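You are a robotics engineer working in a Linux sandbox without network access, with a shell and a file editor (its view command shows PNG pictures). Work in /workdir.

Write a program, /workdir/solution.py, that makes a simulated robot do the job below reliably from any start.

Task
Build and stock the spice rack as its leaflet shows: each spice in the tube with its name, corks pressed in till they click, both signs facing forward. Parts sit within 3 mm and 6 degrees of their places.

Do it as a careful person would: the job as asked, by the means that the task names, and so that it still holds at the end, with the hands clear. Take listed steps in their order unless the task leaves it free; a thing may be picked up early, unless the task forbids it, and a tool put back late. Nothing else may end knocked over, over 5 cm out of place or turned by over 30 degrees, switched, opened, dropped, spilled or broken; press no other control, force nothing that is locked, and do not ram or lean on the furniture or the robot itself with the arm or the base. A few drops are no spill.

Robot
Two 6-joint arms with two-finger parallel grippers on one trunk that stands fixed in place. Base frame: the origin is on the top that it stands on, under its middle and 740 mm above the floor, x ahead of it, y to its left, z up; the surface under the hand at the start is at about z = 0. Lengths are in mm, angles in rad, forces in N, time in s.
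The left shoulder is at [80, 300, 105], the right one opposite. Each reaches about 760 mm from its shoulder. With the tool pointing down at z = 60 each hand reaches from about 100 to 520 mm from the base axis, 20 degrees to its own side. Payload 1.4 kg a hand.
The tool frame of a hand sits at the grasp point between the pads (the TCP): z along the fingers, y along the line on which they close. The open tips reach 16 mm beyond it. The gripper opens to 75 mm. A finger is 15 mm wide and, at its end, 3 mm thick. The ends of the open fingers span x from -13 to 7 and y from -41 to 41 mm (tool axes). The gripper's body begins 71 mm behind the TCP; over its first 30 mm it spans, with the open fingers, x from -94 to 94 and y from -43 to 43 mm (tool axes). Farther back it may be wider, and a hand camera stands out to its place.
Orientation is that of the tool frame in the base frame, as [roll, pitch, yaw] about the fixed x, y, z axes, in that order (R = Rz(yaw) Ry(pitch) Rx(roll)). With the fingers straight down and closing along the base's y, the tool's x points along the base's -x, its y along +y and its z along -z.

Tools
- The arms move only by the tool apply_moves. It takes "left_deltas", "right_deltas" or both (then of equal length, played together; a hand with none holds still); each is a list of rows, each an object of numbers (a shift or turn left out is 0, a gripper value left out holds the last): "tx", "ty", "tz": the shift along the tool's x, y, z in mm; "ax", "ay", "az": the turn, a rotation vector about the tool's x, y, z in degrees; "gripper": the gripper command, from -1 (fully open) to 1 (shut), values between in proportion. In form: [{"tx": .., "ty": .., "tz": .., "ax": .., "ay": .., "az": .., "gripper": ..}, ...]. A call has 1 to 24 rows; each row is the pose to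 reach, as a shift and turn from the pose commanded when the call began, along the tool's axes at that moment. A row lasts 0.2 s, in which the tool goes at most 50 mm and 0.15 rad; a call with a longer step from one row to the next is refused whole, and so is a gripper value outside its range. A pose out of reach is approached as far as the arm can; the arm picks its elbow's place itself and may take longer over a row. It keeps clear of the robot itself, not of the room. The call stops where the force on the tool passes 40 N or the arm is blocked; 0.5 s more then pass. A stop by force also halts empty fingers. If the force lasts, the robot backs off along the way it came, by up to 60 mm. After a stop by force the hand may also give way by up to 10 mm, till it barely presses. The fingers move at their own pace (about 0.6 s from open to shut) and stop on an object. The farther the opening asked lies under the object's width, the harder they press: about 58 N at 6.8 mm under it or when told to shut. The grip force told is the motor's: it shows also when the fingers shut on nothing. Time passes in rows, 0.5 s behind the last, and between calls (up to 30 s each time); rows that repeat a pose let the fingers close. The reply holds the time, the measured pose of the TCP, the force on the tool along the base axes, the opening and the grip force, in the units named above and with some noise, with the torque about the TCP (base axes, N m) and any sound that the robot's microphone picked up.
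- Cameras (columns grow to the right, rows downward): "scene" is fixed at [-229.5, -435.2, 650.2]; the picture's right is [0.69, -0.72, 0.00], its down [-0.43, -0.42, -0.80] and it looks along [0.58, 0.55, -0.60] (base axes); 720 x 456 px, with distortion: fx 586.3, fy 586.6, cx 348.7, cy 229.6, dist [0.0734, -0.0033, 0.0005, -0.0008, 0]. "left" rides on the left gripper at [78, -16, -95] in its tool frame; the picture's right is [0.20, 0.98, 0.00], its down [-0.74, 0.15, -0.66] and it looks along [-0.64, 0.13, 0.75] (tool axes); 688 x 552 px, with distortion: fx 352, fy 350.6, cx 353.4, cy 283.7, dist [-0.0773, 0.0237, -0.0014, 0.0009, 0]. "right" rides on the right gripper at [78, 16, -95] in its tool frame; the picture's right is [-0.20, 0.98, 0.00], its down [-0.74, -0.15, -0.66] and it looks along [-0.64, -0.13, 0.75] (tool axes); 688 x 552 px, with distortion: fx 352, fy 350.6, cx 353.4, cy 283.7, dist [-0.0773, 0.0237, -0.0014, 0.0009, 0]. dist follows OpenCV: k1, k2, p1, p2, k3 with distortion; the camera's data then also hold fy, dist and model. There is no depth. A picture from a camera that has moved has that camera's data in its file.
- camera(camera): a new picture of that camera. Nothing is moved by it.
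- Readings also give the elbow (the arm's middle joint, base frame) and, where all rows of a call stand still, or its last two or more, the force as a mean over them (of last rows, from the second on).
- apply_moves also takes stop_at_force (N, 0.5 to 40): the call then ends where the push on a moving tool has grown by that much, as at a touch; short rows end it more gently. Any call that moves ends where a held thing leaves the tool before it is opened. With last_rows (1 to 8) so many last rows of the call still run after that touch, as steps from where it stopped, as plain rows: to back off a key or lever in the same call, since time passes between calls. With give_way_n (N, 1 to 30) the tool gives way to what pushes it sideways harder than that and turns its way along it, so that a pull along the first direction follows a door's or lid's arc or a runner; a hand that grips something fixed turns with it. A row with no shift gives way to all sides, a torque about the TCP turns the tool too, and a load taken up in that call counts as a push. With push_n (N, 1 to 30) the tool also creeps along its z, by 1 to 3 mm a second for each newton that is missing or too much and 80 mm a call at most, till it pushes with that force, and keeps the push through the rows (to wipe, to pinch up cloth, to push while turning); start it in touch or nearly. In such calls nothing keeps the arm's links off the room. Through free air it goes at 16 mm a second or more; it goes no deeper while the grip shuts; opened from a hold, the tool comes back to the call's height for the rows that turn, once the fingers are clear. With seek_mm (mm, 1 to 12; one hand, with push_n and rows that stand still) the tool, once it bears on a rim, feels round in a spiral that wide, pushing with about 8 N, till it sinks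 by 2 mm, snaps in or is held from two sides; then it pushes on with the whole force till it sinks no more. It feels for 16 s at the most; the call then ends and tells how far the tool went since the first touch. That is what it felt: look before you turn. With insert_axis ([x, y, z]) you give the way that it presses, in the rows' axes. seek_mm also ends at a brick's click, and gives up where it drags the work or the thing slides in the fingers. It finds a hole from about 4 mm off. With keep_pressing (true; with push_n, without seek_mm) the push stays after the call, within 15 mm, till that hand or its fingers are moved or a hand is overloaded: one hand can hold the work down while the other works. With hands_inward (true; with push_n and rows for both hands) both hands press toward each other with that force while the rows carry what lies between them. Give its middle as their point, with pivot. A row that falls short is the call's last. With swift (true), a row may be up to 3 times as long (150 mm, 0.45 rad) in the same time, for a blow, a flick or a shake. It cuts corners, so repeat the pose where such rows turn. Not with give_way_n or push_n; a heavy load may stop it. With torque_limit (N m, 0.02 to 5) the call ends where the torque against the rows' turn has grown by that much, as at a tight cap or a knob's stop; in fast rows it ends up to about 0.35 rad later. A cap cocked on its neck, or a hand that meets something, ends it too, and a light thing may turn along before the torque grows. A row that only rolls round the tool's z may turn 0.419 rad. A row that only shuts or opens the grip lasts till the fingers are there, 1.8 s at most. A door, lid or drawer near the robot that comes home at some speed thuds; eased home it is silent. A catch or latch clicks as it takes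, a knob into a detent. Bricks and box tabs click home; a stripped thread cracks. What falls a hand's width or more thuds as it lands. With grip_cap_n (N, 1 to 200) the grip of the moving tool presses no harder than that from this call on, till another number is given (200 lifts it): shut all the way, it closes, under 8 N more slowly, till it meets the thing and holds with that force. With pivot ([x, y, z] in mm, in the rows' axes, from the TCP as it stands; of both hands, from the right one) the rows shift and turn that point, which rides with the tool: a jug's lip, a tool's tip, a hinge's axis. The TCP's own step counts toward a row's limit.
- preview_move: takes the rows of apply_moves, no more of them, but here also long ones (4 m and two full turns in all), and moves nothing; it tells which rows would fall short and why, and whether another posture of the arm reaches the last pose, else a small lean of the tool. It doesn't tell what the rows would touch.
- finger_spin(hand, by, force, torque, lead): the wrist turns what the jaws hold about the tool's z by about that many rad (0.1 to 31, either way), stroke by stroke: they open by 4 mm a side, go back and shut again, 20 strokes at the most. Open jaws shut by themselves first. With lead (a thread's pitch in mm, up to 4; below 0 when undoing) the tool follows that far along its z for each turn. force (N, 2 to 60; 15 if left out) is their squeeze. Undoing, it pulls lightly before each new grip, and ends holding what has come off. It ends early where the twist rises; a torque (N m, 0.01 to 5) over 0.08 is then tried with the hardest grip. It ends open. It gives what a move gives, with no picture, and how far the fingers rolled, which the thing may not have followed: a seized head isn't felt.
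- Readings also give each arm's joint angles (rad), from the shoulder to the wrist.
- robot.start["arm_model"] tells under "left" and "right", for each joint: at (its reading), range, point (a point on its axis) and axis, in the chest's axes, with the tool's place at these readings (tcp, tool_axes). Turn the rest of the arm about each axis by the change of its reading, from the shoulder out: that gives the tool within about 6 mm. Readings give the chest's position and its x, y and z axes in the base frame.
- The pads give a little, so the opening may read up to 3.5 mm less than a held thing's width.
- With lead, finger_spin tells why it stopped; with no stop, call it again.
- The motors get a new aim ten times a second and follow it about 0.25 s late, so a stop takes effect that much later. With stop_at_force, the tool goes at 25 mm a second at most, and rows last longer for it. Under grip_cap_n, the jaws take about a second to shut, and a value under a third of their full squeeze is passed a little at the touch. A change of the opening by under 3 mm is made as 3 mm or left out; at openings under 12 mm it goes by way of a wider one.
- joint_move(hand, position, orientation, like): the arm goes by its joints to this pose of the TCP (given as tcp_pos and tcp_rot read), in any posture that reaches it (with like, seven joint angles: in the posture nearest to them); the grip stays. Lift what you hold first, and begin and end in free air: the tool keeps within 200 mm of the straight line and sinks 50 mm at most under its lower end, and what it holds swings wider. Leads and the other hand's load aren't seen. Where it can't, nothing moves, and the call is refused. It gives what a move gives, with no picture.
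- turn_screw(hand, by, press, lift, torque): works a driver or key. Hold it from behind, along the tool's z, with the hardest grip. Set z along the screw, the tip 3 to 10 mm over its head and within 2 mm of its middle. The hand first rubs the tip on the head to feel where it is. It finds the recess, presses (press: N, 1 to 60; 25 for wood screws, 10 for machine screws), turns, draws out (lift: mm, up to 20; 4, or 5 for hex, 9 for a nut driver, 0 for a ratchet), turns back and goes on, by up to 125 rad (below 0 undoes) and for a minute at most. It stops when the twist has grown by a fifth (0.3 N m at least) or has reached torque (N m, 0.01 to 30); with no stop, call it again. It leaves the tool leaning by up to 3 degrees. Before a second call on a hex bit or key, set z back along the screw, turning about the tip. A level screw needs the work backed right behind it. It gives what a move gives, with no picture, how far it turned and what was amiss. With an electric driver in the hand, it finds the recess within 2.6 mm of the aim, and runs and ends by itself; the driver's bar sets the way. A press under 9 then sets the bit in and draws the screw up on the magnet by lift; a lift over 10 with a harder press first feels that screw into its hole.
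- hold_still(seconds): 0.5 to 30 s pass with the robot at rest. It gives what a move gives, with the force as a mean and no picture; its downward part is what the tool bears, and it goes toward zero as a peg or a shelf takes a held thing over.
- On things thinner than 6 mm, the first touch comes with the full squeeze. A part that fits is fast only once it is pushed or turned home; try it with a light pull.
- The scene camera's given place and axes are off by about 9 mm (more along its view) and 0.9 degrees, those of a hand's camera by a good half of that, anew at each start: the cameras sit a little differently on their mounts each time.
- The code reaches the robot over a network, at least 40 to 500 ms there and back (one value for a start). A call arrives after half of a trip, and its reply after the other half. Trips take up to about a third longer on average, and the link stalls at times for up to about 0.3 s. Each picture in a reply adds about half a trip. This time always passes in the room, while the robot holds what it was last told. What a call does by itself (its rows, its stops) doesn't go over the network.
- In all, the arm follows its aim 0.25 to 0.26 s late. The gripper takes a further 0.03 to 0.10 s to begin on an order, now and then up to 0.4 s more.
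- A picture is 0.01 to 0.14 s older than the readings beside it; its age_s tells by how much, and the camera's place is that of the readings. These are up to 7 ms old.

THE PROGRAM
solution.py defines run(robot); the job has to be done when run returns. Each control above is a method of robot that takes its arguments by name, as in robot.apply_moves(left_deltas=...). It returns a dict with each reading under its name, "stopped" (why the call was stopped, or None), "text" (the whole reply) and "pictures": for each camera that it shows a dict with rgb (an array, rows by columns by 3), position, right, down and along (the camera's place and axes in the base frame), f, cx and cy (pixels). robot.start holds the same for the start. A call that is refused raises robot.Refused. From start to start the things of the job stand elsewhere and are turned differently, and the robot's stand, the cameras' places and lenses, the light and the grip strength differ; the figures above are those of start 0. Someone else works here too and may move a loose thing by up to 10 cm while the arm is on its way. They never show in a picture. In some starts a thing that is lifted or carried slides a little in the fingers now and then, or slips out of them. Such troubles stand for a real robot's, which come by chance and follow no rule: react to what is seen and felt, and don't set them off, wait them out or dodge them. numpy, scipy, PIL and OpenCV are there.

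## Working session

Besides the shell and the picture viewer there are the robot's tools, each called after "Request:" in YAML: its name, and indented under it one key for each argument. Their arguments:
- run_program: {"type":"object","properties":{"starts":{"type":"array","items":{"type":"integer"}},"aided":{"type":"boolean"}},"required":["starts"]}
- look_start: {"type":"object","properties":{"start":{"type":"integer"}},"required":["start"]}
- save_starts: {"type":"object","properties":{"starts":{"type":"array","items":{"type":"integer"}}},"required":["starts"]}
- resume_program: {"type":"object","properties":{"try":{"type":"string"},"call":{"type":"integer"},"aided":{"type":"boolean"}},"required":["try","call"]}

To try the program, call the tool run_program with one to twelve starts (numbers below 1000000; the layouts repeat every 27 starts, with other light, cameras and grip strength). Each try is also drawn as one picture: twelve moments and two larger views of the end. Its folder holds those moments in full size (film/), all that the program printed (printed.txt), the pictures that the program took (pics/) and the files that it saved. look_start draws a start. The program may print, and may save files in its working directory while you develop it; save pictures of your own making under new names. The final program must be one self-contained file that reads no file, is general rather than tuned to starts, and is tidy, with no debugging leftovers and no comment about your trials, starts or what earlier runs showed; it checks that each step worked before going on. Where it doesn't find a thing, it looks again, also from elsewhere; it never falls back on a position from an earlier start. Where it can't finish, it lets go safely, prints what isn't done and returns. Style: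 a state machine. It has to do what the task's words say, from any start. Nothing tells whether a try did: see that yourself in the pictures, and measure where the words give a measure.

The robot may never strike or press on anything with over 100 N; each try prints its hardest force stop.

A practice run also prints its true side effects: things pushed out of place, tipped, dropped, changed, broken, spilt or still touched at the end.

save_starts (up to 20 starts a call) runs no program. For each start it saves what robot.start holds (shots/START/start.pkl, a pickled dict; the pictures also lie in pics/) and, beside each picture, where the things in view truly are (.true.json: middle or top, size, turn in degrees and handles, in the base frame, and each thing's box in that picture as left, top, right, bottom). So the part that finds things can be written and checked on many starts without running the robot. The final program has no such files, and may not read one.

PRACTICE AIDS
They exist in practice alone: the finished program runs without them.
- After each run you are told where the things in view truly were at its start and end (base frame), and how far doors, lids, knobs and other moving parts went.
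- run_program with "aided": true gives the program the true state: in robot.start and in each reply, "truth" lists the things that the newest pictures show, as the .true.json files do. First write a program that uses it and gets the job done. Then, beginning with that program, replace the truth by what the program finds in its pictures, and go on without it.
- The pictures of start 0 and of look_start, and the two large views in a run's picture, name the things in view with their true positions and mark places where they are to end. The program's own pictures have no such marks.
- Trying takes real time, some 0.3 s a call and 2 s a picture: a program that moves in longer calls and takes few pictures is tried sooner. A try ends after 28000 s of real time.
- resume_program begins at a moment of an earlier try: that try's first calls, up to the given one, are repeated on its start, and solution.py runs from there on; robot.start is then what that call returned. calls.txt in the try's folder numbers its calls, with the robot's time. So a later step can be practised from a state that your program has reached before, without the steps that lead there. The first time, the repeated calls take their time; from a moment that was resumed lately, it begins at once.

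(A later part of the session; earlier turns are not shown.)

```bash
cd /workdir && cat lib/70_arm.py lib/75_bench.py
```

```text
# ---------------------------------------------------------------------------------------------
# An arm
# ---------------------------------------------------------------------------------------------

MOST_ROWS = 24
SHAKE = np.array([0.6, 1, -1, 0.7, -0.7, 0.6]) * DEG


class Trouble(Exception):
    """A step didn't work."""


class Stopped(Trouble):
    """The robot ended a move early."""


def floats(values):
    return [float(v) for v in values]


def drawn_back(T, out, up, back, lean):
    """A tool pose that is higher, farther back from the direction out and leaning more (in degrees)."""
    return pose(turn(np.cross(out, Z) * lean * DEG) @ T[:3, :3], T[:3, 3] + up * Z - back * out)


class Arm:
    """Moves an arm to true poses. q holds its joint readings and aim the joint angles that it was last told."""

    def __init__(self, robot, hand):
        self.robot, self.hand = robot, hand
        self.heard = ""
        self.note(robot.start)
        self.aim = self.q
        self.bias = np.zeros(6)
        self.anchored = False
        self.barred = []
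        self.calibration = Calibration(hand, np.eye(4))
        self.last_picture = None

    def note(self, reply):
        R = Rotation.from_euler("xyz", reply[f"{self.hand}_tcp_rot"]).as_matrix()
        self.q = inverse(self.hand, pose(R, reply[f"{self.hand}_tcp_pos"]))
        self.gap = reply[f"{self.hand}_finger_gap"]
        self.heard += str(reply.get("heard", ""))
        return reply

    def flange(self, q):
        return links(self.hand, q)[-1]

    @property
    def T(self):
        return self.calibration.tool(self.q)

    def angles(self, T):
        q = self.calibration.angles(T)
        if q is None:
            raise Trouble(f"a pose is out of the {self.hand} arm's reach")
        return q

    def anchor(self):
        """Tells the arm to stay where it is, so that its command is known exactly."""
        T, aim = self.flange(self.q), self.q
        side = -SIDE[self.hand]
        like = np.insert(self.q * [side, 1, 1, 1, side, side] + [0, 0, 0, 0, math.pi / 2, 0], 2, 0)
        with contextlib.suppress(self.robot.Refused):
            reply = self.note(self.robot.joint_move(hand=self.hand, position=floats(T[:3, 3]), like=floats(like),
                                                    orientation=floats(Rotation.from_matrix(T[:3, :3]).as_euler("xyz"))))
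            self.aim, self.anchored = aim, not reply["stopped"]

    def rows(self, aims):
        back = inv(self.flange(self.aim))
        steps = (untwist(back @ self.flange(q)) / [1, 1, 1, DEG, DEG, DEG] for q in aims)
        return [dict(zip(("tx", "ty", "tz", "ax", "ay", "az"), floats(step))) for step in steps]

    def can_reach(self, q):
        """Asks whether the arm may go to these joint angles, and bars them if not."""
        rows = self.rows(np.linspace(self.aim, q, 7)[1:])
        text = self.robot.preview_move(**{f"{self.hand}_deltas": rows})["text"]
        if "every row is in reach" not in text:
            self.barred.append(q)
        return "every row is in reach" in text

    def play(self, aims, grip=None, **options):
        """Plays one row for each set of joint angles."""
        for first in range(0, len(aims), MOST_ROWS):
            some = aims[first:first + MOST_ROWS]
            rows = self.rows(some)
            if grip is not None:
                rows[0]["gripper"] = float(grip)
            reply = self.note(self.robot.apply_moves(**{f"{self.hand}_deltas": rows}, **options))
            self.aim = some[-1]
            if reply["stopped"]:
                self.aim, self.anchored = self.q, False
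                raise Stopped(f"the {self.hand} arm was stopped: {reply['stopped']}")

    def follow(self, way, pace=0.8):
        """Goes through joint angles, starting and ending gently."""
        way = np.array([self.aim, *(q + self.bias for q in way)])
        fine = np.vstack([way[:1]] + [np.linspace(a, b, 9)[1:] for a, b in zip(way, way[1:])])
        steps = [untwist(inv(self.flange(a)) @ self.flange(b)) for a, b in zip(fine, fine[1:])]
        along = np.r_[0, np.cumsum([max(norm(s[:3]) / 45, norm(s[3:]) / 0.135, 1e-6) for s in steps])] / pace
        n = math.ceil(along[-1]) + 2
        speed = np.minimum(1, np.minimum(np.arange(n) + 1, n - np.arange(n)) / 3)
        marks = np.cumsum(speed) / speed.sum() * along[-1]
        self.play(np.array([np.interp(marks, along, joint) for joint in fine.T]).T)

    def slide(self, T, pace=0.2):
        """Goes along the straight line to a pose."""
        here = self.calibration.tool(self.aim - self.bias)
        count = 2 + int(norm(T[:3, 3] - here[:3, 3]) / 15)
        self.follow([self.angles(between(here, T, (k + 1) / count)) for k in range(count)], pace)

    def ease(self, T, rows=8, shake=1.2, force=ORIGIN, point=ORIGIN):
        """Goes straight to a pose in so many rows, with a fading shake that frees the joints from their friction.

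        With a force, the aims lie as far beyond the pose as makes a point on the tool press with that force.
        """
        end = self.angles(T) + self.bias + force @ jacobian(self.hand, self.q, point) / STIFFNESS
        if np.abs(end - self.aim).max() > 2.5 * DEG * rows:
            raise Trouble(f"the {self.hand} arm is too far from where it should be")
        aims = np.linspace(self.aim, end, rows + 1)[1:]
        k = np.arange(MOST_ROWS)
        self.play(aims[np.minimum(k, rows - 1)] + (shake * (-1) ** k * (1 - k / k[-1]))[:, None] * SHAKE)

    def settle(self, T, point=ORIGIN, tolerance=0.5):
        """Brings a point on the tool to where T has it, in free air, and learns the arm's bias on the way."""
        for attempt in range(3):
            miss = norm((apply(T, point) - apply(self.T, point)) * [1, 1, 0.5])
            if miss < tolerance and (attempt or norm(untwist(inv(T) @ self.T)[3:]) < 0.4 * DEG):
                return
            if attempt:
                self.bias = np.clip(self.bias + 0.6 * (self.aim - self.q - self.bias), -1.5 * DEG, 1.5 * DEG)
            self.ease(T)

    def wait(self):
        self.play([self.aim] * 2)

    def open_to(self, gap):
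        self.play([self.aim], grip=1 - 2 * gap / OPEN)

    def shut(self, squeeze):
        self.play([self.aim], grip=1, grip_cap_n=squeeze)
        self.wait()

    def snapshot(self):
        return self.robot.camera(camera=self.hand)["pictures"][self.hand]

    def picture(self):
        self.last_picture = Picture(self.snapshot(), self.calibration, self.gap)
        return self.last_picture

    def view(self, q):
        """A stand-in for the picture that the camera would take at these joint angles."""
        self.last_picture.clear_mask()
        view = copy.copy(self.last_picture)
        view.T = self.calibration.camera(q)
        return view

    def rise(self):
        """Goes up and back from where it starts, leaning as its wrist requires."""
        T, out = self.T, rot_z(self.q[0]) @ X
        steps = ((20, 0, 1), (45, 0, 6), (70, 8, 12), (95, 25, 18), (110, 45, 22))
        self.follow([self.angles(drawn_back(T, out, *step)) for step in steps], 0.6)

    def find_camera(self):
        """Finds where the camera sits on the hand, from the fingers at several openings. Returns the fit's support."""
        shots = []
        for gap in (OPEN, OPEN / 2, OPEN / 10):
            self.open_to(gap)
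            shots.append((self.snapshot(), self.gap, inv(self.flange(self.q))))
        told = twist(np.mean([untwist(back @ told_pose(data)) for data, _, back in shots], 0))
        self.calibration = Calibration(self.hand, told)
        return fit_mount(self.calibration, [Picture(data, self.calibration, gap) for data, gap, _ in shots])



# ---------------------------------------------------------------------------------------------
# The bench and what is on it
# ---------------------------------------------------------------------------------------------

TABLE_LOW, TABLE_HIGH = (-20, -480), (680, 800)
TABLE_POINTS = grid(*(np.arange(a + 15, b, 25) for a, b in zip(TABLE_LOW, TABLE_HIGH)), [15])
LABEL = grid(np.arange(-18, 19, 6), [-46.5], [6, 8, 14, 16])
HALF_TURN = pose(rot_z(math.pi))
RACK_SPREADS = ((2.5, 2.5, 1.5, 0.3, 0.3, 0.4), (7, 7, 2, 0.3, 0.3, 2))


def assembly(placed):
    """One shape out of several, each given with its place."""
    solids = [Solid(s.centre + at, s.half, s.round) for shape, at in placed for s in shape.solids]
    return Shape(solids, [shape.edges + np.r_[at, 0, 0, 0] for shape, at in placed])


def farthest_shift(shape, A, B):
    return norm(apply(A, shape.cloud) - apply(B, shape.cloud)).max()


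class Bench:
    """What is known about the things on the table. The pose of a thing that hasn't been found is None.

    An arm sees the rack a little differently from each posture. The poses of the rack's parts follow the
    latest look, while rack is the level pose of the base that every look starts from.
    """

    def __init__(self):
        self.parts = kit()
        self.base, self.rail = self.step(1) + self.step(3)
        self.stands = stands()
        self.scenery = fixtures()
        self.clutter = []
        self.rack = None
        self.unseen = np.ones(len(TABLE_POINTS))
        self.empty_places = []

    def step(self, number):
        return [part for part in self.parts if part.step == number]

    def things(self, *but):
        return [thing for thing in (*self.parts, *self.stands, *self.scenery) if thing.T is not None and thing not in but]

    def obstacles(self, *but):
        return self.things(*but) + self.clutter

    def seat(self, part):
        return self.base.T @ part.seat

    def over_seat(self, part, point):
        return bool(part.host and part.host.fitted) and point is not None and norm((point - self.seat(part)[:3, 3])[:2]) < 20

    def frame(self):
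        """The wooden parts of the rack, as far as it is built."""
        return [part for part in self.parts if part is self.base or part.fitted and part.step <= 3]

    def outline(self, holder):
        """The shape by which the rack or a stand is known."""
        if holder is self.base:
            return assembly([(part.shape, part.seat[:3, 3]) for part in self.frame()])
        flat = [(part.shape, at) for step, places in holder.places.items() for part, at in zip(self.step(step), places)
                if not (part.fitted or part.shape.round)]
        return assembly([(holder.shape, ORIGIN), *flat])

    def contents(self, holder):
        """The parts that are in the rack or in a stand."""
        if holder is self.base:
            return [part for part in self.parts[1:] if part.fitted]
        return [part for part in self.parts if part.T is not None and holder.T is not None
                and holder.shape.distance(apply(inv(holder.T), part.T[:3, 3])) < 0]

    def move(self, holder, T):
        """Takes it that the rack or a stand is at a pose, with all that is in it."""
        for part in self.contents(holder):
            part.T = T @ (part.seat if part.fitted else inv(holder.T) @ part.T)
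        holder.T = T

    def fix_rack(self):
        """Lets later looks start from where the rack was seen last."""
        T = self.base.T
        self.rack = pose(rot_z(math.atan2(T[1, 0], T[0, 0])), T[:3, 3] * [1, 1, 0])
        self.move(self.base, self.rack)

    # Finding things anywhere

    def learn(self, pictures):
        """Calibrates the arms from pictures of the whole table, and finds what stands on it."""
        bundle = Bundle(pictures)
        bundle.solve((30, 20, 10, 6, 3, 2, 1, 0.7))
        bundle.mark_table()
        bundle.solve((3, 1.5, 0.7))
        overview = Overview(pictures, TABLE_LOW, TABLE_HIGH)
        self.find_holders(overview, 0.3)
        self.find(self.rail, overview, 0.3)
        flat = [thing for thing in (self.base, self.rail, *self.stands) if thing.T is not None]
        bundle.solve((3, 3, 2, 2, 1.5, 1, 1, 0.7, 0.7, 0.7), flat)
        self.scenery = fixtures() + find_leaflets(bundle.points[bundle.sure()], self.things())
        overview = Overview(pictures, TABLE_LOW, TABLE_HIGH)
        self.find_holders(overview)
        for step in (7.5, 2, 7, 5, 3, 4, 6):
            self.find(self.step(step)[0], overview)
        self.map_clutter(overview)
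        self.note_seen(pictures)

    def note_seen(self, pictures):
        for picture in pictures:
            self.unseen *= 1 - 0.5 * view_worth(picture, TABLE_POINTS, self.obstacles())
        for thing in self.things():
            self.unseen[thing.shape.distance(apply(inv(thing.T), TABLE_POINTS)) < 10] = 0

    def find_holders(self, overview, least=0.4):
        """Finds the rack and the stands, unless they are still where they were."""
        for holder in (self.base, *self.stands):
            shape, others = self.outline(holder), self.things(holder, *self.contents(holder))
            places = []
            if holder.T is not None:
                there = examine(overview.pictures, shape, holder.T, others)
                if there.support > 0.5 or not there.in_view:
                    continue
                least, places = max(least, there.support + 0.1), [holder.T]
            elif holder is self.base and holder.last_place is not None and not self.base.fitted:
                others = self.things()
            found = overview.matches(from_above(shape, STANDING), 2 if holder is self.base else 1, 3, others)
            seen = [(score, examine(overview.pictures, shape, T, others, rise=1.5)) for score, T in found
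                    if all(norm(T[:3, 3] - before[:3, 3]) < 200 for before in places)]
            seen = [(score * sighting.support, sighting.T) for score, sighting in seen if sighting.support > least]
            if seen:
                T = max(seen, key=lambda pair: pair[0])[1]
                self.move(holder, self.turned_right(T, overview.pictures) if holder is self.base else T)
        if self.base.T is not None:
            self.fix_rack()

    def turned_right(self, T, pictures):
        """Of the two like poses of the base, the one that has the labels in front. The middle label is blue."""
        if self.base.fitted:
            return max(T, T @ HALF_TURN, key=lambda T: T[:3, 0] @ self.rack[:3, 0])
        near = min(T, T @ HALF_TURN, key=lambda T: apply(T, LABEL)[:, 0].mean())
        blue = [tint_at(pictures, BASE, near, self.things(self.base), LABEL + x * X)[1] for x in (0, SOCKET_X[0])]
        return near if blue[0] - blue[1] > 0.35 else near @ HALF_TURN

    def faces_forward(self):
        return self.base.T[0, 1] > 0

    def find(self, part, overview, least=0.45, radius=math.inf):
        """Looks for a part, and for the lost ones like it: in the stands, in its seat, then on the table."""
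        lost = [other for other in self.step(part.step) if other.T is None]
        if not lost:
            return
        kind, others = part.kind, self.things()

        def likely(seen):
            seen = [s for s in seen if s.support > least and min(norm(s.tint - other.tint) for other in lost) < kind.tint_play
                    and sum(norm(s.T[:3, 3] - place) < 15 for place in self.empty_places) < 2]
            return sorted(seen, key=lambda s: -s.support)

        places = [stand.T @ pose(None, at) for stand in self.stands if stand.T is not None for at in stand.places.get(part.step, ())]
        places = [T for T in places if all(norm(T[:3, 3] - other.T[:3, 3]) > 10 for other in others)]
        seen = likely(examine(overview.pictures, kind.shape, T, others, 1.5) for T in places)
        if self.over_seat(part, part.last_place) and not kind.drop:
            seen += [s for s in likely([examine(overview.pictures, kind.shape, self.seat(part), others, 1.5, 4)]) if s.support > 0.55]
        if len(seen) < len(lost) or kind is TUBE_KIND:
            for rest in kind.rests if part.last_place is not None else kind.rests[:1]:
                turns = 999 if kind.shape.round and stands_upright(rest) else 2 if kind.reversible or kind.turns == 2 else 1
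                places = [T @ rest for _, T in overview.matches(from_above(kind.shape, rest), turns, 12, others)]
                places = [T for T in places if part.last_place is None or norm((T[:3, 3] - part.last_place)[:2]) < radius]
                seen += likely(examine(overview.pictures, kind.shape, T, others) for T in places)
        seen = likely(seen)
        middles = [apply(s.T, kind.shape.middle) for s in seen]
        self.assign(lost, [s for n, s in enumerate(seen) if all(norm(middles[n] - m) > 25 for m in middles[:n])][:len(lost)])

    def assign(self, parts, sightings):
        """Gives each sighting to the part whose tint it has."""
        choices = itertools.permutations(parts, len(sightings))
        best = min(choices, key=lambda chosen: sum(norm(part.tint - seen.tint) ** 2 for part, seen in zip(chosen, sightings)))
        for part, seen in zip(best, sightings):
            part.T = seen.T

    def map_clutter(self, overview):
        heights = overview.heights()
        for thing in self.things():
            level = heights if thing.name == "leaflet" else np.minimum(heights, thing.middle()[2])
            margin = 45 if thing.name == "arm foot" else 20
            heights[thing.shape.distance(apply(inv(thing.T), np.dstack([overview.xy, level]))) < margin] = 0
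        patches, _ = ndimage.label(heights)
        heights[np.bincount(patches.ravel())[patches] < 45] = 0
        self.clutter = [Thing("clutter", Clutter(overview.low, heights), np.eye(4))]

    # Looking closely

    def spot(self, picture, part, T, reaches):
        """The pose of a part that should be within about the reaches of T, or None if it isn't."""
        turning = 0 if part.shape.round and stands_upright(T) else 1 / part.shape.radius / DEG
        spreads = [(reach, reach, min(reach, 5), 0.5, 0.5, reach * turning) for reach in reaches]
        found, fit = locate_widely([picture], part.shape, T, spreads, self.things(part), pose(None, apply(T, part.shape.middle)))
        return T if fit.count < 25 else found if fit.support > 0.4 else None

    def locate_rack(self, picture, near, others=()):
        """Fits the rack, most closely around a point. Returns False if the picture shows that it is gone."""
        self.move(self.base, self.rack)
        T, fit = locate_widely([picture], self.outline(self.base), self.rack, RACK_SPREADS[:1],
                               [*self.things(*self.frame()), *others], pose(None, near))
        if fit.support < 0.55 and fit.count >= 60:
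            T, fit = locate_widely([picture], self.outline(self.base), self.rack, RACK_SPREADS,
                                   [*self.things(*self.frame()), *others], pose(None, near))
        if fit.support > 0.4:
            self.move(self.base, T)
        return fit.support > 0.4 or fit.count < 60

    def tube_sway(self, picture, tube, others):
        """How far the mouth of a tube in the rack is off its place."""
        spread = np.array([0.5, 0.5, 0.2, 0.8 * DEG, 0.8 * DEG, 0])
        T, fit = locate([picture], TUBE, tube.T, spread, [*self.things(tube), *others], (4, 2))
        return (apply(T, TUBE.height * Z) - apply(tube.T, TUBE.height * Z)) * [1, 1, 0] * (fit.support > 0.3)

    def sits(self, picture, part):
        """Whether a picture shows a part in its seat; None if it shows too little of it."""
        loose = bool(part.kind.drop)
        spread = (3, 3, 1.5, 3, 3, 0) if loose else (1, 1, 2.5, 2.5, 1.5, 0)
        T, fit = locate_widely([picture], part.shape, part.T, [spread], self.things(part), part.T)
        if fit.count < (15 if loose else 35):
            return None
        miss = norm(apply(T, part.shape.middle) - part.middle())
        return fit.support > 0.25 if loose else fit.support > 0.5 and miss < 2.8

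    def site(self, part, T, things, rise=None):
        """The site of a part at a pose. The fingers may come close to the tube that it goes into."""
        if self.over_seat(part, T[:3, 3]) and part.host.shape is TUBE:
            things = [thing for thing in things if thing is not part.host]
        return Site(part, T, things, rise)

    def seat_site(self, part, things):
        """Where a part has to go. For the base that is where it lay, but turned to face forward."""
        kind = part.kind
        if part is self.base:
            return Site(part, max(self.rack, self.rack @ HALF_TURN, key=lambda T: T[0, 1]), things, 20)
        return self.site(part, shifted(self.seat(part), kind.drop * Z), things, kind.entry - kind.drop + HOVER)
```

```bash
cd /workdir && cat lib/80_plan.py src/wrap.py
```

```text
# ---------------------------------------------------------------------------------------------
# Planning
# ---------------------------------------------------------------------------------------------

ROOMY = 25.0
LINK_RADIUS = 38.0
HOVER = 7.0
RELEASE_PLAY = 6.0
LOOSE_GAP = 14.0
AWKWARD = 9.0
PARKING_SWING = 50.0
JOINT_LEVER = np.array([450, 400, 400, 300, 300, 150])


def fixtures():
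    """The feet of the arms and the post between them."""
    feet = [Thing("arm foot", Shape([cylinder(90, 0, 150), box(72, 200, 0, 20)]), pose(None, shoulder(hand) * [1, 1, 0]))
            for hand in SIDE]
    return feet + [Thing("post", Shape([cylinder(120, 0, 40), cylinder(80, 0, 400)]), pose(None, -12 * X))]


def parking(hand):
    return inverse(hand, polar_pose(hand, PARKING_SWING * SIDE[hand], 220, 260, 35))


@functools.cache
def other_arm(hand):
    """The room that the other arm takes up while it is parked."""
    frame = pose(rot_z(-PARKING_SWING * SIDE[hand] * DEG), shoulder(hand) * [1, -1, 0])
    return Thing("parked arm", Shape([box(530, 140, 150, 560, 65)]), frame)


def clearance(points, things, limit=ROOMY):
    """How near the points come to the things, up to a limit."""
    low, high = points.min(0), points.max(0)
    for thing in things:
        middle = thing.middle()
        if math.dist(middle, np.minimum(np.maximum(middle, low), high)) < thing.shape.radius + limit:
            limit = min(limit, thing.shape.distance((points - thing.T[:3, 3]) @ thing.T[:3, :3]).min())
    return limit


class Posture:
    """Where an arm's hand, its links and its load are at given joint angles."""

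    def __init__(self, arm, q, gap, load=None):
        self.q = q
        self.T = arm.calibration.tool(q)
        self.hand = apply(self.T, hand_cloud(arm.hand, round(gap)))
        self.points = self.hand if load is None else np.vstack([self.hand, apply(self.T, load)])
        self.joints = np.array([frame[:3, 3] for frame in links(arm.hand, q)[:5]])
        self.lowest = self.points[:, 2].min()
        self.neighbour = other_arm(arm.hand)

    def clearance(self, things):
        """How near they come to the things and to the table, which the fingertips may nearly touch."""
        things = (*things, self.neighbour)
        bones = np.vstack([np.linspace(*self.joints[2:4], 9), self.joints[4]])
        tips = self.lowest + 8 * (self.lowest > -3)
        table = min(tips, self.hand[2 * len(FINGER_PIECES[0]):, 2].min(), bones[:, 2].min() - LINK_RADIUS)
        return min(clearance(self.points, things), clearance(bones, things, ROOMY + LINK_RADIUS) - LINK_RADIUS, table)

    def berth(self):
        """How near the hand and its load come to the axes of their own arm's foot and upper link."""
        foot, start, elbow = self.joints[:3]
        share = np.clip((self.points - start) @ (elbow - start) / UPPER_ARM ** 2, 0, 1)
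        upper = norm(self.points - start - share[:, None] * (elbow - start)).min()
        return min(upper + 15, norm((self.points - foot)[self.points[:, 2] < 150, :2]).min(initial=math.inf))


def elbow_room(q):
    """How far the joints are from their ends, and the elbow from being stretched."""
    return min(joint_room(q), q[2] - 0.45)


def stroke_cost(arm, A, B, gap, things):
    """How awkward it is for the hand to go straight from one pose to another; without bound if it can't."""
    ends = []
    for P in (A, B):
        q = inverse(arm.hand, P)
        q = None if q is None or elbow_room(q) < -4 * DEG else arm.calibration.angles(P)
        if q is None or elbow_room(q) < 1.5 * DEG or any(np.abs(q - barred).max() < 4 * DEG for barred in arm.barred):
            return math.inf
        ends.append(q)
    clear, berth = ROOMY, math.inf
    for q in np.linspace(*ends, 2 + int(norm(B[:3, 3] - A[:3, 3]) / 25)):
        posture = Posture(arm, q, gap)
        clear, berth = min(clear, posture.clearance(things)), min(berth, posture.berth())
        if clear < 1.5 or berth < 40:
            return math.inf
    return (3 * math.exp(-min(map(elbow_room, ends)) / (3 * DEG)) + 2 * max(0.0, 1.0 - ends[0][2])
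            + 0.3 * np.abs(ends[0][4:]).sum() + 8 * math.exp(-clear / 5) + max(0.0, 100 - berth) / 12)


@dataclass
class Hold:
    """An arm with a grip on a part at a pose.

    The part comes and goes by rise, leaning by lean at the top; the empty hand comes and goes by way of back.
    nudge and cant put the part a little off the pose, in its own frame, while it is feeling for its seat.
    """
    arm: Arm
    grip: Grip
    T: np.ndarray
    rise: float
    lean: float = 0.0
    back: np.ndarray = None
    cost: float = math.inf
    nudge: tuple = (0.0, 0.0, 0.0)
    cant: float = 0.0

    def tool(self, height=0.0):
        """The tool's pose while the part is so high over its place."""
        R = rot_x(self.lean * max(height, 0) / self.rise) @ rot_y(self.cant)
        return shifted(self.T @ pose(R, self.nudge), height * Z) @ self.grip.tool

    def part_pose(self):
        """Where the held part is now."""
        return self.arm.T @ inv(self.grip.tool)

    def height(self):
        """How high the held part is over its place."""
        return self.part_pose()[2, 3] - self.T[2, 3]

    def foot(self):
        """The foot of the held part, in tool axes."""
        return inv(self.grip.tool)[:3, 3]

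    def outside(self):
        return shifted(self.tool(), self.back)

    def allowed(self):
        """Whether the robot agrees to those of its poses that lie near the arm's own body."""
        qs = [self.arm.angles(T) for T in (self.tool(), self.tool(self.rise), self.outside())]
        return all(Posture(self.arm, q, self.grip.opening).berth() > 115 or self.arm.can_reach(q) for q in qs)

    def rate(self, opening, things):
        """Chooses the empty hand's way and sets the cost."""
        tool = self.tool()
        lift = stroke_cost(self.arm, tool, self.tool(self.rise), self.grip.width, things) + abs(self.lean) / (4 * DEG)
        for n, way in enumerate(self.grip.exits):
            back = tool[:3, :3] @ way
            if self.cost > lift + 0.5 * n and back[2] > -5:
                cost = max(lift, stroke_cost(self.arm, tool, shifted(tool, back), opening, things)) + 0.2 * n
                if cost < self.cost:
                    self.cost, self.back = cost, back


class Site:
    """A pose at which a part is taken or, given a rise, left. It knows the best hold for each arm and grip."""

    def __init__(self, part, T, things, rise=None):
        self.T, self.things = T, things
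        self.placing = rise is not None
        self.rise = rise if self.placing else self.way_out(part.shape)
        self.poses, self.leans = part.kind.alike(T), part.kind.leans
        self.holds = {}

    def way_out(self, shape):
        """How far a part has to be lifted to be free of what is around it."""
        heights = range(20, 130, 6)
        return next((h for h in heights if clearance(apply(self.T, shape.cloud) + h * Z, self.things) > 6), heights[0])

    def usable(self, pairs):
        return pairs

    def hold(self, arm, grip):
        if (arm, grip) not in self.holds:
            holds = [Hold(arm, grip, T, self.rise, lean) for T in self.poses for lean in self.leans]
            for hold in holds:
                hold.rate(grip.width + 2 * RELEASE_PLAY if self.placing else grip.opening, self.things)
            self.holds[arm, grip] = min(holds, key=lambda hold: hold.cost)
        return self.holds[arm, grip]


class InHand:
    """Stands in for the site of a part that is held already."""

    def __init__(self, hold):
        self.held = replace(hold, cost=0.0)

    def usable(self, pairs):
        """The present arm and grip, if they belong with these."""
        arm, grip = self.held.arm, self.held.grip
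        belongs = any(other is arm and alike.tool[:3, 1] @ grip.tool[:3, 1] > 0.5 for other, alike in pairs)
        return [(arm, grip)] if belongs else []

    def hold(self, *_):
        return self.held


@dataclass
class Leg:
    """One trip of a part in one grip."""
    pick: Hold
    place: Hold
    cost: float


def best_leg(start, end, pairs):
    """The best of the arms and grips to go from one site to another, or None."""
    best = None
    for arm, grip in sorted(start.usable(pairs), key=lambda pair: pair[1].cost):
        bound = best.cost if best else math.inf
        cost = grip.cost
        for site in (start, end):
            if cost < bound:
                cost += site.hold(arm, grip).cost
        if cost < bound:
            best = Leg(start.hold(arm, grip), end.hold(arm, grip), cost)
    return best


def stations(part, things, shunned=()):
    """Free sites on the table where a part can be put down; first those with room, and far from the shunned points."""
    rng = np.random.default_rng(0)
    rests = part.kind.rests or (STANDING,)
    found = []
    for x, y in grid(range(140, 420, 28), range(-380, 620, 28)):
        T = pose(rot_z(rng.uniform(0, 2 * math.pi)), (x, y, 0)) @ rests[rng.integers(len(rests))]
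        luck = rng.uniform(0, 25)
        if 170 < min(math.dist((x, y), shoulder(hand)[:2]) for hand in SIDE) < 420:
            room = clearance(apply(T, part.shape.cloud), things, 60)
            apart = min([250] + [math.dist((x, y), point[:2]) for point in shunned])
            if room > 14:
                found.append((room + luck + 0.4 * apart, T))
    return [Site(part, T, things, 20) for _, T in sorted(found, key=lambda f: -f[0])[:90]]


def grip_families(arms, kind):
    """Sets of arms and grips that can follow one another. A part that can't stand alone stays between the fingers."""
    if kind.rests:
        return [list(itertools.product(arms, kind.grips))]
    return [[(arm, grip) for grip in kind.grips if side * grip.tool[1, 1] > 0] for arm in arms for side in (-1, 1)]


def regrip_way(old, new, things):
    """Joint angles that take loosened fingers from one hold on a standing sign to another; or None."""
    way = []
    for share in np.linspace(0, 1, 13)[1:]:
        tool = between(old.grip.tool, new.grip.tool, share)
        while palm_clearance(old.grip.shape, tool) < 8:
            tool = tool @ pose(None, -2 * Z)
        T = old.T @ tool
        if old.grip.shape.distance(apply(tool, 8 * Z)) > 0 or stroke_cost(old.arm, T, T, LOOSE_GAP, things) == math.inf:
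            return None
        way.append(old.arm.angles(T))
    return way


def trip_cost(legs):
    return sum(leg.cost for leg in legs) + sum(2 if stands_upright(leg.pick.T) else 5 for leg in legs[1:])


def plan_trip(arms, part, start, end, things):
    """The legs that take a part from one site to another, by way of the table if need be; or None."""
    direct = best_leg(start, end, list(itertools.product(arms, part.kind.grips)))
    if direct and direct.cost < AWKWARD:
        return [direct]

    def joined(*legs):
        fine = all(legs) and (part.kind.rests or all(regrip_way(a.place, b.pick, things) for a, b in zip(legs, legs[1:])))
        return [list(legs)] if fine else []

    trips = joined(direct)
    spots = stations(part, things)
    for pairs in grip_families(arms, part.kind):
        firsts, lasts = ([pair for pair in site.usable(pairs) if site.hold(*pair).cost < math.inf] for site in (start, end))
        reached, leading = [], []
        for n, station in enumerate(spots if firsts and lasts else ()):
            first, last = best_leg(start, station, firsts), best_leg(station, end, lasts)
            reached += [(first, station)] if first else []
            leading += [(last, station)] if last else []
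            trips += joined(first, last)
            if trips and n >= max(10, 8 * min(map(trip_cost, trips)) - 70):
                break
        for (first, one), (last, other) in itertools.product(reached[:6], leading[:6]) if not trips else ():
            trips += joined(first, best_leg(one, other, pairs), last)
    return min(trips, key=trip_cost, default=None)


def plan_aside(arms, part, start, things, shunned=()):
    """The one leg that puts a part down somewhere on the table, as a list; or None."""
    pairs = [pair for pair in start.usable(list(itertools.product(arms, part.kind.grips))) if start.hold(*pair).cost < math.inf]
    legs = (best_leg(start, station, pairs) for station in stations(part, things, shunned))
    legs = list(itertools.islice(filter(None, legs), 4))
    return [min(legs, key=lambda leg: leg.cost + 3 * (not stands_upright(leg.place.T)))] if legs else None


def raised(arm, q):
    """Joint angles at which the hand is higher than at q, nearer to its arm and leaning more."""
    T = arm.calibration.tool(q)
    out = rot_z(q[0]) @ X
    for step in grid([25, 60, 110, 170], [-60, 0, 40, 100], [0, 14, 35]):
        yield arm.calibration.angles(drawn_back(T, out, *step))


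def overhead(arm, a, b):
    """Joint angles high over the table on the way from a to b."""
    for share, out, height, tilt in grid([0, 0.5, 1], [220, 300], [220, 300], [30, 55]):
        q = (a + share * (b - a)) / DEG
        yield arm.calibration.angles(polar_pose(arm.hand, q[0], out, height, tilt, q[5]))


def route(arm, goal, things, load=None):
    """Joint angles to go through, ending at the goal; or None. The way is as high and as roomy as can be had."""
    ends = [Posture(arm, q, arm.gap, load) for q in (arm.q, goal)]
    tight = [(end.clearance(things), end.berth()) for end in ends]

    def free(q, room, floor):
        """Near its ends, the way may be as tight as they are."""
        posture = Posture(arm, q, arm.gap, load)
        berth = 95
        for end, (end_room, end_berth) in zip(ends, tight):
            away = posture.T[:3, 3] - end.T[:3, 3]
            room = min(room, end_room - 2 + 0.15 * norm(away))
            floor = min(floor, end.lowest - 4 + 0.4 * norm(away[:2]))
            berth = min(berth, end_berth - 4 + 0.1 * norm(away))
        return posture.lowest >= floor and posture.berth() >= berth and posture.clearance(things) >= room

    def length(a, b):
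        return np.abs(b - a) @ JOINT_LEVER

    def open_between(a, b, *needs):
        n = math.ceil(length(a, b) / 25)
        return all(free(a + (b - a) * k / n, *needs) for k in sorted(range(1, n), key=lambda k: k % 4))

    vias = [q for q in (*raised(arm, arm.q), *raised(arm, goal), *overhead(arm, arm.q, goal))
            if q is not None and elbow_room(q) > 2 * DEG]
    for needs in ((20, 115), (20, 0), (9, 0), (4, 0)):
        nodes = [arm.q, goal] + [q for q in vias if free(q, *needs)]
        queue, done = [(0.0, 0.0, [0])], set()
        for _ in range(500):
            while queue and queue[0][2][-1] in done:
                heapq.heappop(queue)
            if not queue:
                break
            _, cost, way = heapq.heappop(queue)
            here = nodes[way[-1]]
            if len(way) > 1 and not open_between(nodes[way[-2]], here, *needs):
                continue
            if way[-1] == 1:
                return [nodes[n] for n in way[1:]]
            done.add(way[-1])
            for n, there in enumerate(nodes):
                so_far = cost + length(here, there) + 60
                heapq.heappush(queue, (so_far + 1.3 * length(there, goal) + 60 * (n != 1), so_far, way + [n]))
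    return None


@functools.cache
def lookouts(hand):
    """Joint angles from which an arm can look down on the table."""
    tried = np.random.default_rng(0).uniform((-105, 150, 170, 0, -110, -35), (105, 540, 330, 70, 110, 35), (2000, 6))
    found = (inverse(hand, polar_pose(hand, *numbers)) for numbers in tried)
    return [q for q in found if q is not None and elbow_room(q) > 5 * DEG]


def view_worth(picture, points, things=()):
    """How well a picture shows each point, from 0 to 1."""
    return in_sight(picture, points, things) * np.clip(1.8 - norm(points - picture.T[:3, 3]) / 330, 0, 1)


def choose_lookouts(arms, points, weights, things, count, load=None):
    """Arms and joint angles from which the weighted points are best seen, in a handy order."""
    options = [(arm, q) for arm in arms for q in lookouts(arm.hand)]
    worth = np.array([view_worth(arm.view(q), points) for arm, q in options])
    checked, chosen = set(), []
    while len(chosen) < count and (gain := worth @ weights).max() > 0:
        n = gain.argmax()
        arm, q = options[n]
        if n in checked:
            chosen.append((arm, q))
            weights = weights * (1 - 0.5 * worth[n])
            worth[n] = 0
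        else:
            checked.add(n)
            posture = Posture(arm, q, arm.gap, load)
            free = posture.lowest > 125 and posture.berth() > 115 and posture.clearance(things) >= ROOMY
            worth[n] = view_worth(arm.view(q), points, things) if free else 0
    return sorted(chosen, key=lambda option: (option[0].hand, option[1][0]))


# ======================= dev wrapper =======================
import pickle, time, os, traceback, sys, resource
np.set_printoptions(precision=1,suppress=True,linewidth=200)
LOGF=open('trace.txt','w');TRUTH={};NC=[0];ST={'t':0,'n':0};t00=time.time()
def L(*a): print(*[np.round(x,2) if isinstance(x,(float,np.floating)) else x for x in a],file=LOGF,flush=True)
def err(T,G): return np.r_[T[:3,3]-G[:3,3],np.degrees(turn_vector(T[:3,:3]@G[:3,:3].T))]
class Rec:
    def __init__(s,r): s.r=r; s.start=r.start; s.Refused=r.Refused
    def __getattr__(s,n):
        def f(**k):
            NC[0]+=1
            try: o=getattr(s.r,n)(**k)
            except s.Refused as e: L('   REFUSED',n,e);raise
            if 't' in o: ST['t']=o['t']
            if o.get('stopped'): L('   STOPPED',NC[0],o['stopped'])
            if o.get('heard'): L('   heard',NC[0],o['heard'],sys._getframe(3).f_locals.get('force',''))
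            if n=='preview_move' and 'every row' not in o['text']: L('   preview',o['text'][:200])
            if n=='camera':
                ST['n']+=1;ST['truth']=o.get('truth')
                pickle.dump({k:v for k,v in o['pictures'][k['camera']].items() if k!='rgb'}|{'truth':o.get('truth')},open('pd/%03d.pkl'%NC[0],'wb'))
            return o
        return f
_locate=locate;QUIET=[False];SHOT=[0]
def locate(pictures,shape,T,spread,others,slacks=(),frame=None):
    R,f=_locate(pictures,shape,T,spread,others,slacks,frame)
    if not QUIET[0]:
        who=sys._getframe(1).f_code.co_name;who=sys._getframe(2).f_code.co_name if who[0]=='<' else who
        F=T if frame is None else frame
        L('    %-12s sup %.2f n %3d'%(who+(':'+sys._getframe(1).f_locals['part'].name if who=='sits' else ''),f.support,f.count),f.x*spread*[1,1,1,57.3,57.3,57.3])
        for p in pictures[-1:]:
            if not hasattr(p,'marks'): p.marks=[]
            p.marks.append(p.project(apply(R,visible_edges(p,shape,R,others)[:,:3])))
    return R,f
_picture=Arm.picture
def flush_marks(arm):
    p=arm.last_picture
    if p is not None and hasattr(p,'marks'):
        im=p.rgb[...,::-1].copy()
        for uv,c in zip(p.marks,itertools.cycle([(0,255,0),(255,0,255),(0,255,255),(255,255,0)])):
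            for u,v in uv: cv2.circle(im,(int(u*16),int(v*16)),10,c,-1,cv2.LINE_AA,4)
        cv2.imwrite('mk/%03d.jpg'%p.call,im[::-1,::-1]);del p.marks
def picture(arm):
    flush_marks(arm);p=_picture(arm);p.call=NC[0]
    pickle.dump((arm.hand,arm.gap),open('pd/%03d.gap'%NC[0],'wb'))
    if not QUIET[0]: L('   pic',NC[0])
    return p
Arm.picture=picture
def wrap_state(name):
    f=getattr(Job,name)
    def g(self):
        QUIET[0]=name in('survey','search','wake')
        if name not in('choose',): L(name.upper(),'#%d t%d r%d'%(NC[0],ST['t'],time.time()-t00),getattr(self.wanted if name=='search' else self.part,'name',''),
           *(['|'.join('%s%d(%.1f,%.1f)'%(l.pick.arm.hand[0],math.degrees(math.acos(-l.pick.tool()[2,2])),l.pick.cost,l.place.cost) for l in self.legs),self.part.T[:3,3]] if name=='reach' else []))
        if name=='choose':
            r=self.robot;self.robot=None
            for a in self.arms: a.robot=None;a.lp,a.last_picture=a.last_picture,None
            try: pickle.dump(([(a.calibration.__dict__,a.q,a.aim,a.bias) for a in self.arms],[(t.T,getattr(t,'fitted',0),t.last_place) for t in self.bench.parts+[self.bench.card_stand,self.bench.filling_stand]],[(t.shape.solids[0].centre,t.shape.solids[0].half,t.T) for t in self.bench.scenery[3:]]),open('pd/%03d.state'%NC[0],'wb'))
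            finally:
                self.robot=r
                for a in self.arms: a.robot=r;a.last_picture=a.lp
        try: return f(self)
        except Trouble as e: L('  TROUBLE',e);raise
    setattr(Job,name,g)
for s in State:
    if s is not State.DONE: wrap_state(s.name.lower())
def after(cls,name,say):
    f=getattr(cls,name)
    def g(self,*a,**k):
        r=f(self,*a,**k);say(self,r,*a,**k);return r
    setattr(cls,name,g)
def rel(j): return err(j.arm.T@inv(j.hold.grip.tool),j.hold.T)
after(Job,'sink',lambda j,r,h,o=ORIGIN:L('   sink',h,r,rel(j),o[:2]))
after(Bench,'tube_sway',lambda b,r,*a:L('   sway',r))
after(Job,'press',lambda j,r:L('   pressed',rel(j)))
after(Arm,'shut',lambda a,r,s:L('   gap',a.gap))
after(Bench,'sightings',lambda b,r,*a:L('   sightings',' '.join('%d@%d,%d,%d(%d,%d)'%(100*s.support,*s.T[:3,3],*(100*s.tint)) for s in r[:6])))
_follow=Arm.follow
def follow(arm,way,pace=.8):
    _follow(arm,way,pace)
    e=np.degrees(arm.q-arm.aim)
    if np.abs(e).max()>1.5: L('   follow lag',e)
Arm.follow=follow
NAMES={'rack base':'rack base','rack upright':'upright','top rail':'rail','red-labelled tube':'red tube','blue-labelled tube':'blue tube','green-labelled tube':'green tube','long cinnamon bark':'cinnamon','vanilla pod bundle':'vanilla','lemongrass stalk':'lemongrass','cork stopper':'cork','header sign':'header sign','price sign':'price sign'}
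def run(robot):
    for d in('pd','mk'): os.makedirs(d,exist_ok=True)
    robot=Rec(robot);job=Job(robot)
    if 'HOOK' in globals(): HOOK(job)
    try: job.run()
    except Exception: L(traceback.format_exc());print(traceback.format_exc()[-600:])
    for a in job.arms: flush_marks(a)
    L('END t%d r%d cpu%d mem%d calls%d'%(ST['t'],time.time()-t00,time.process_time(),resource.getrusage(0).ru_maxrss/1024,NC[0]))
```

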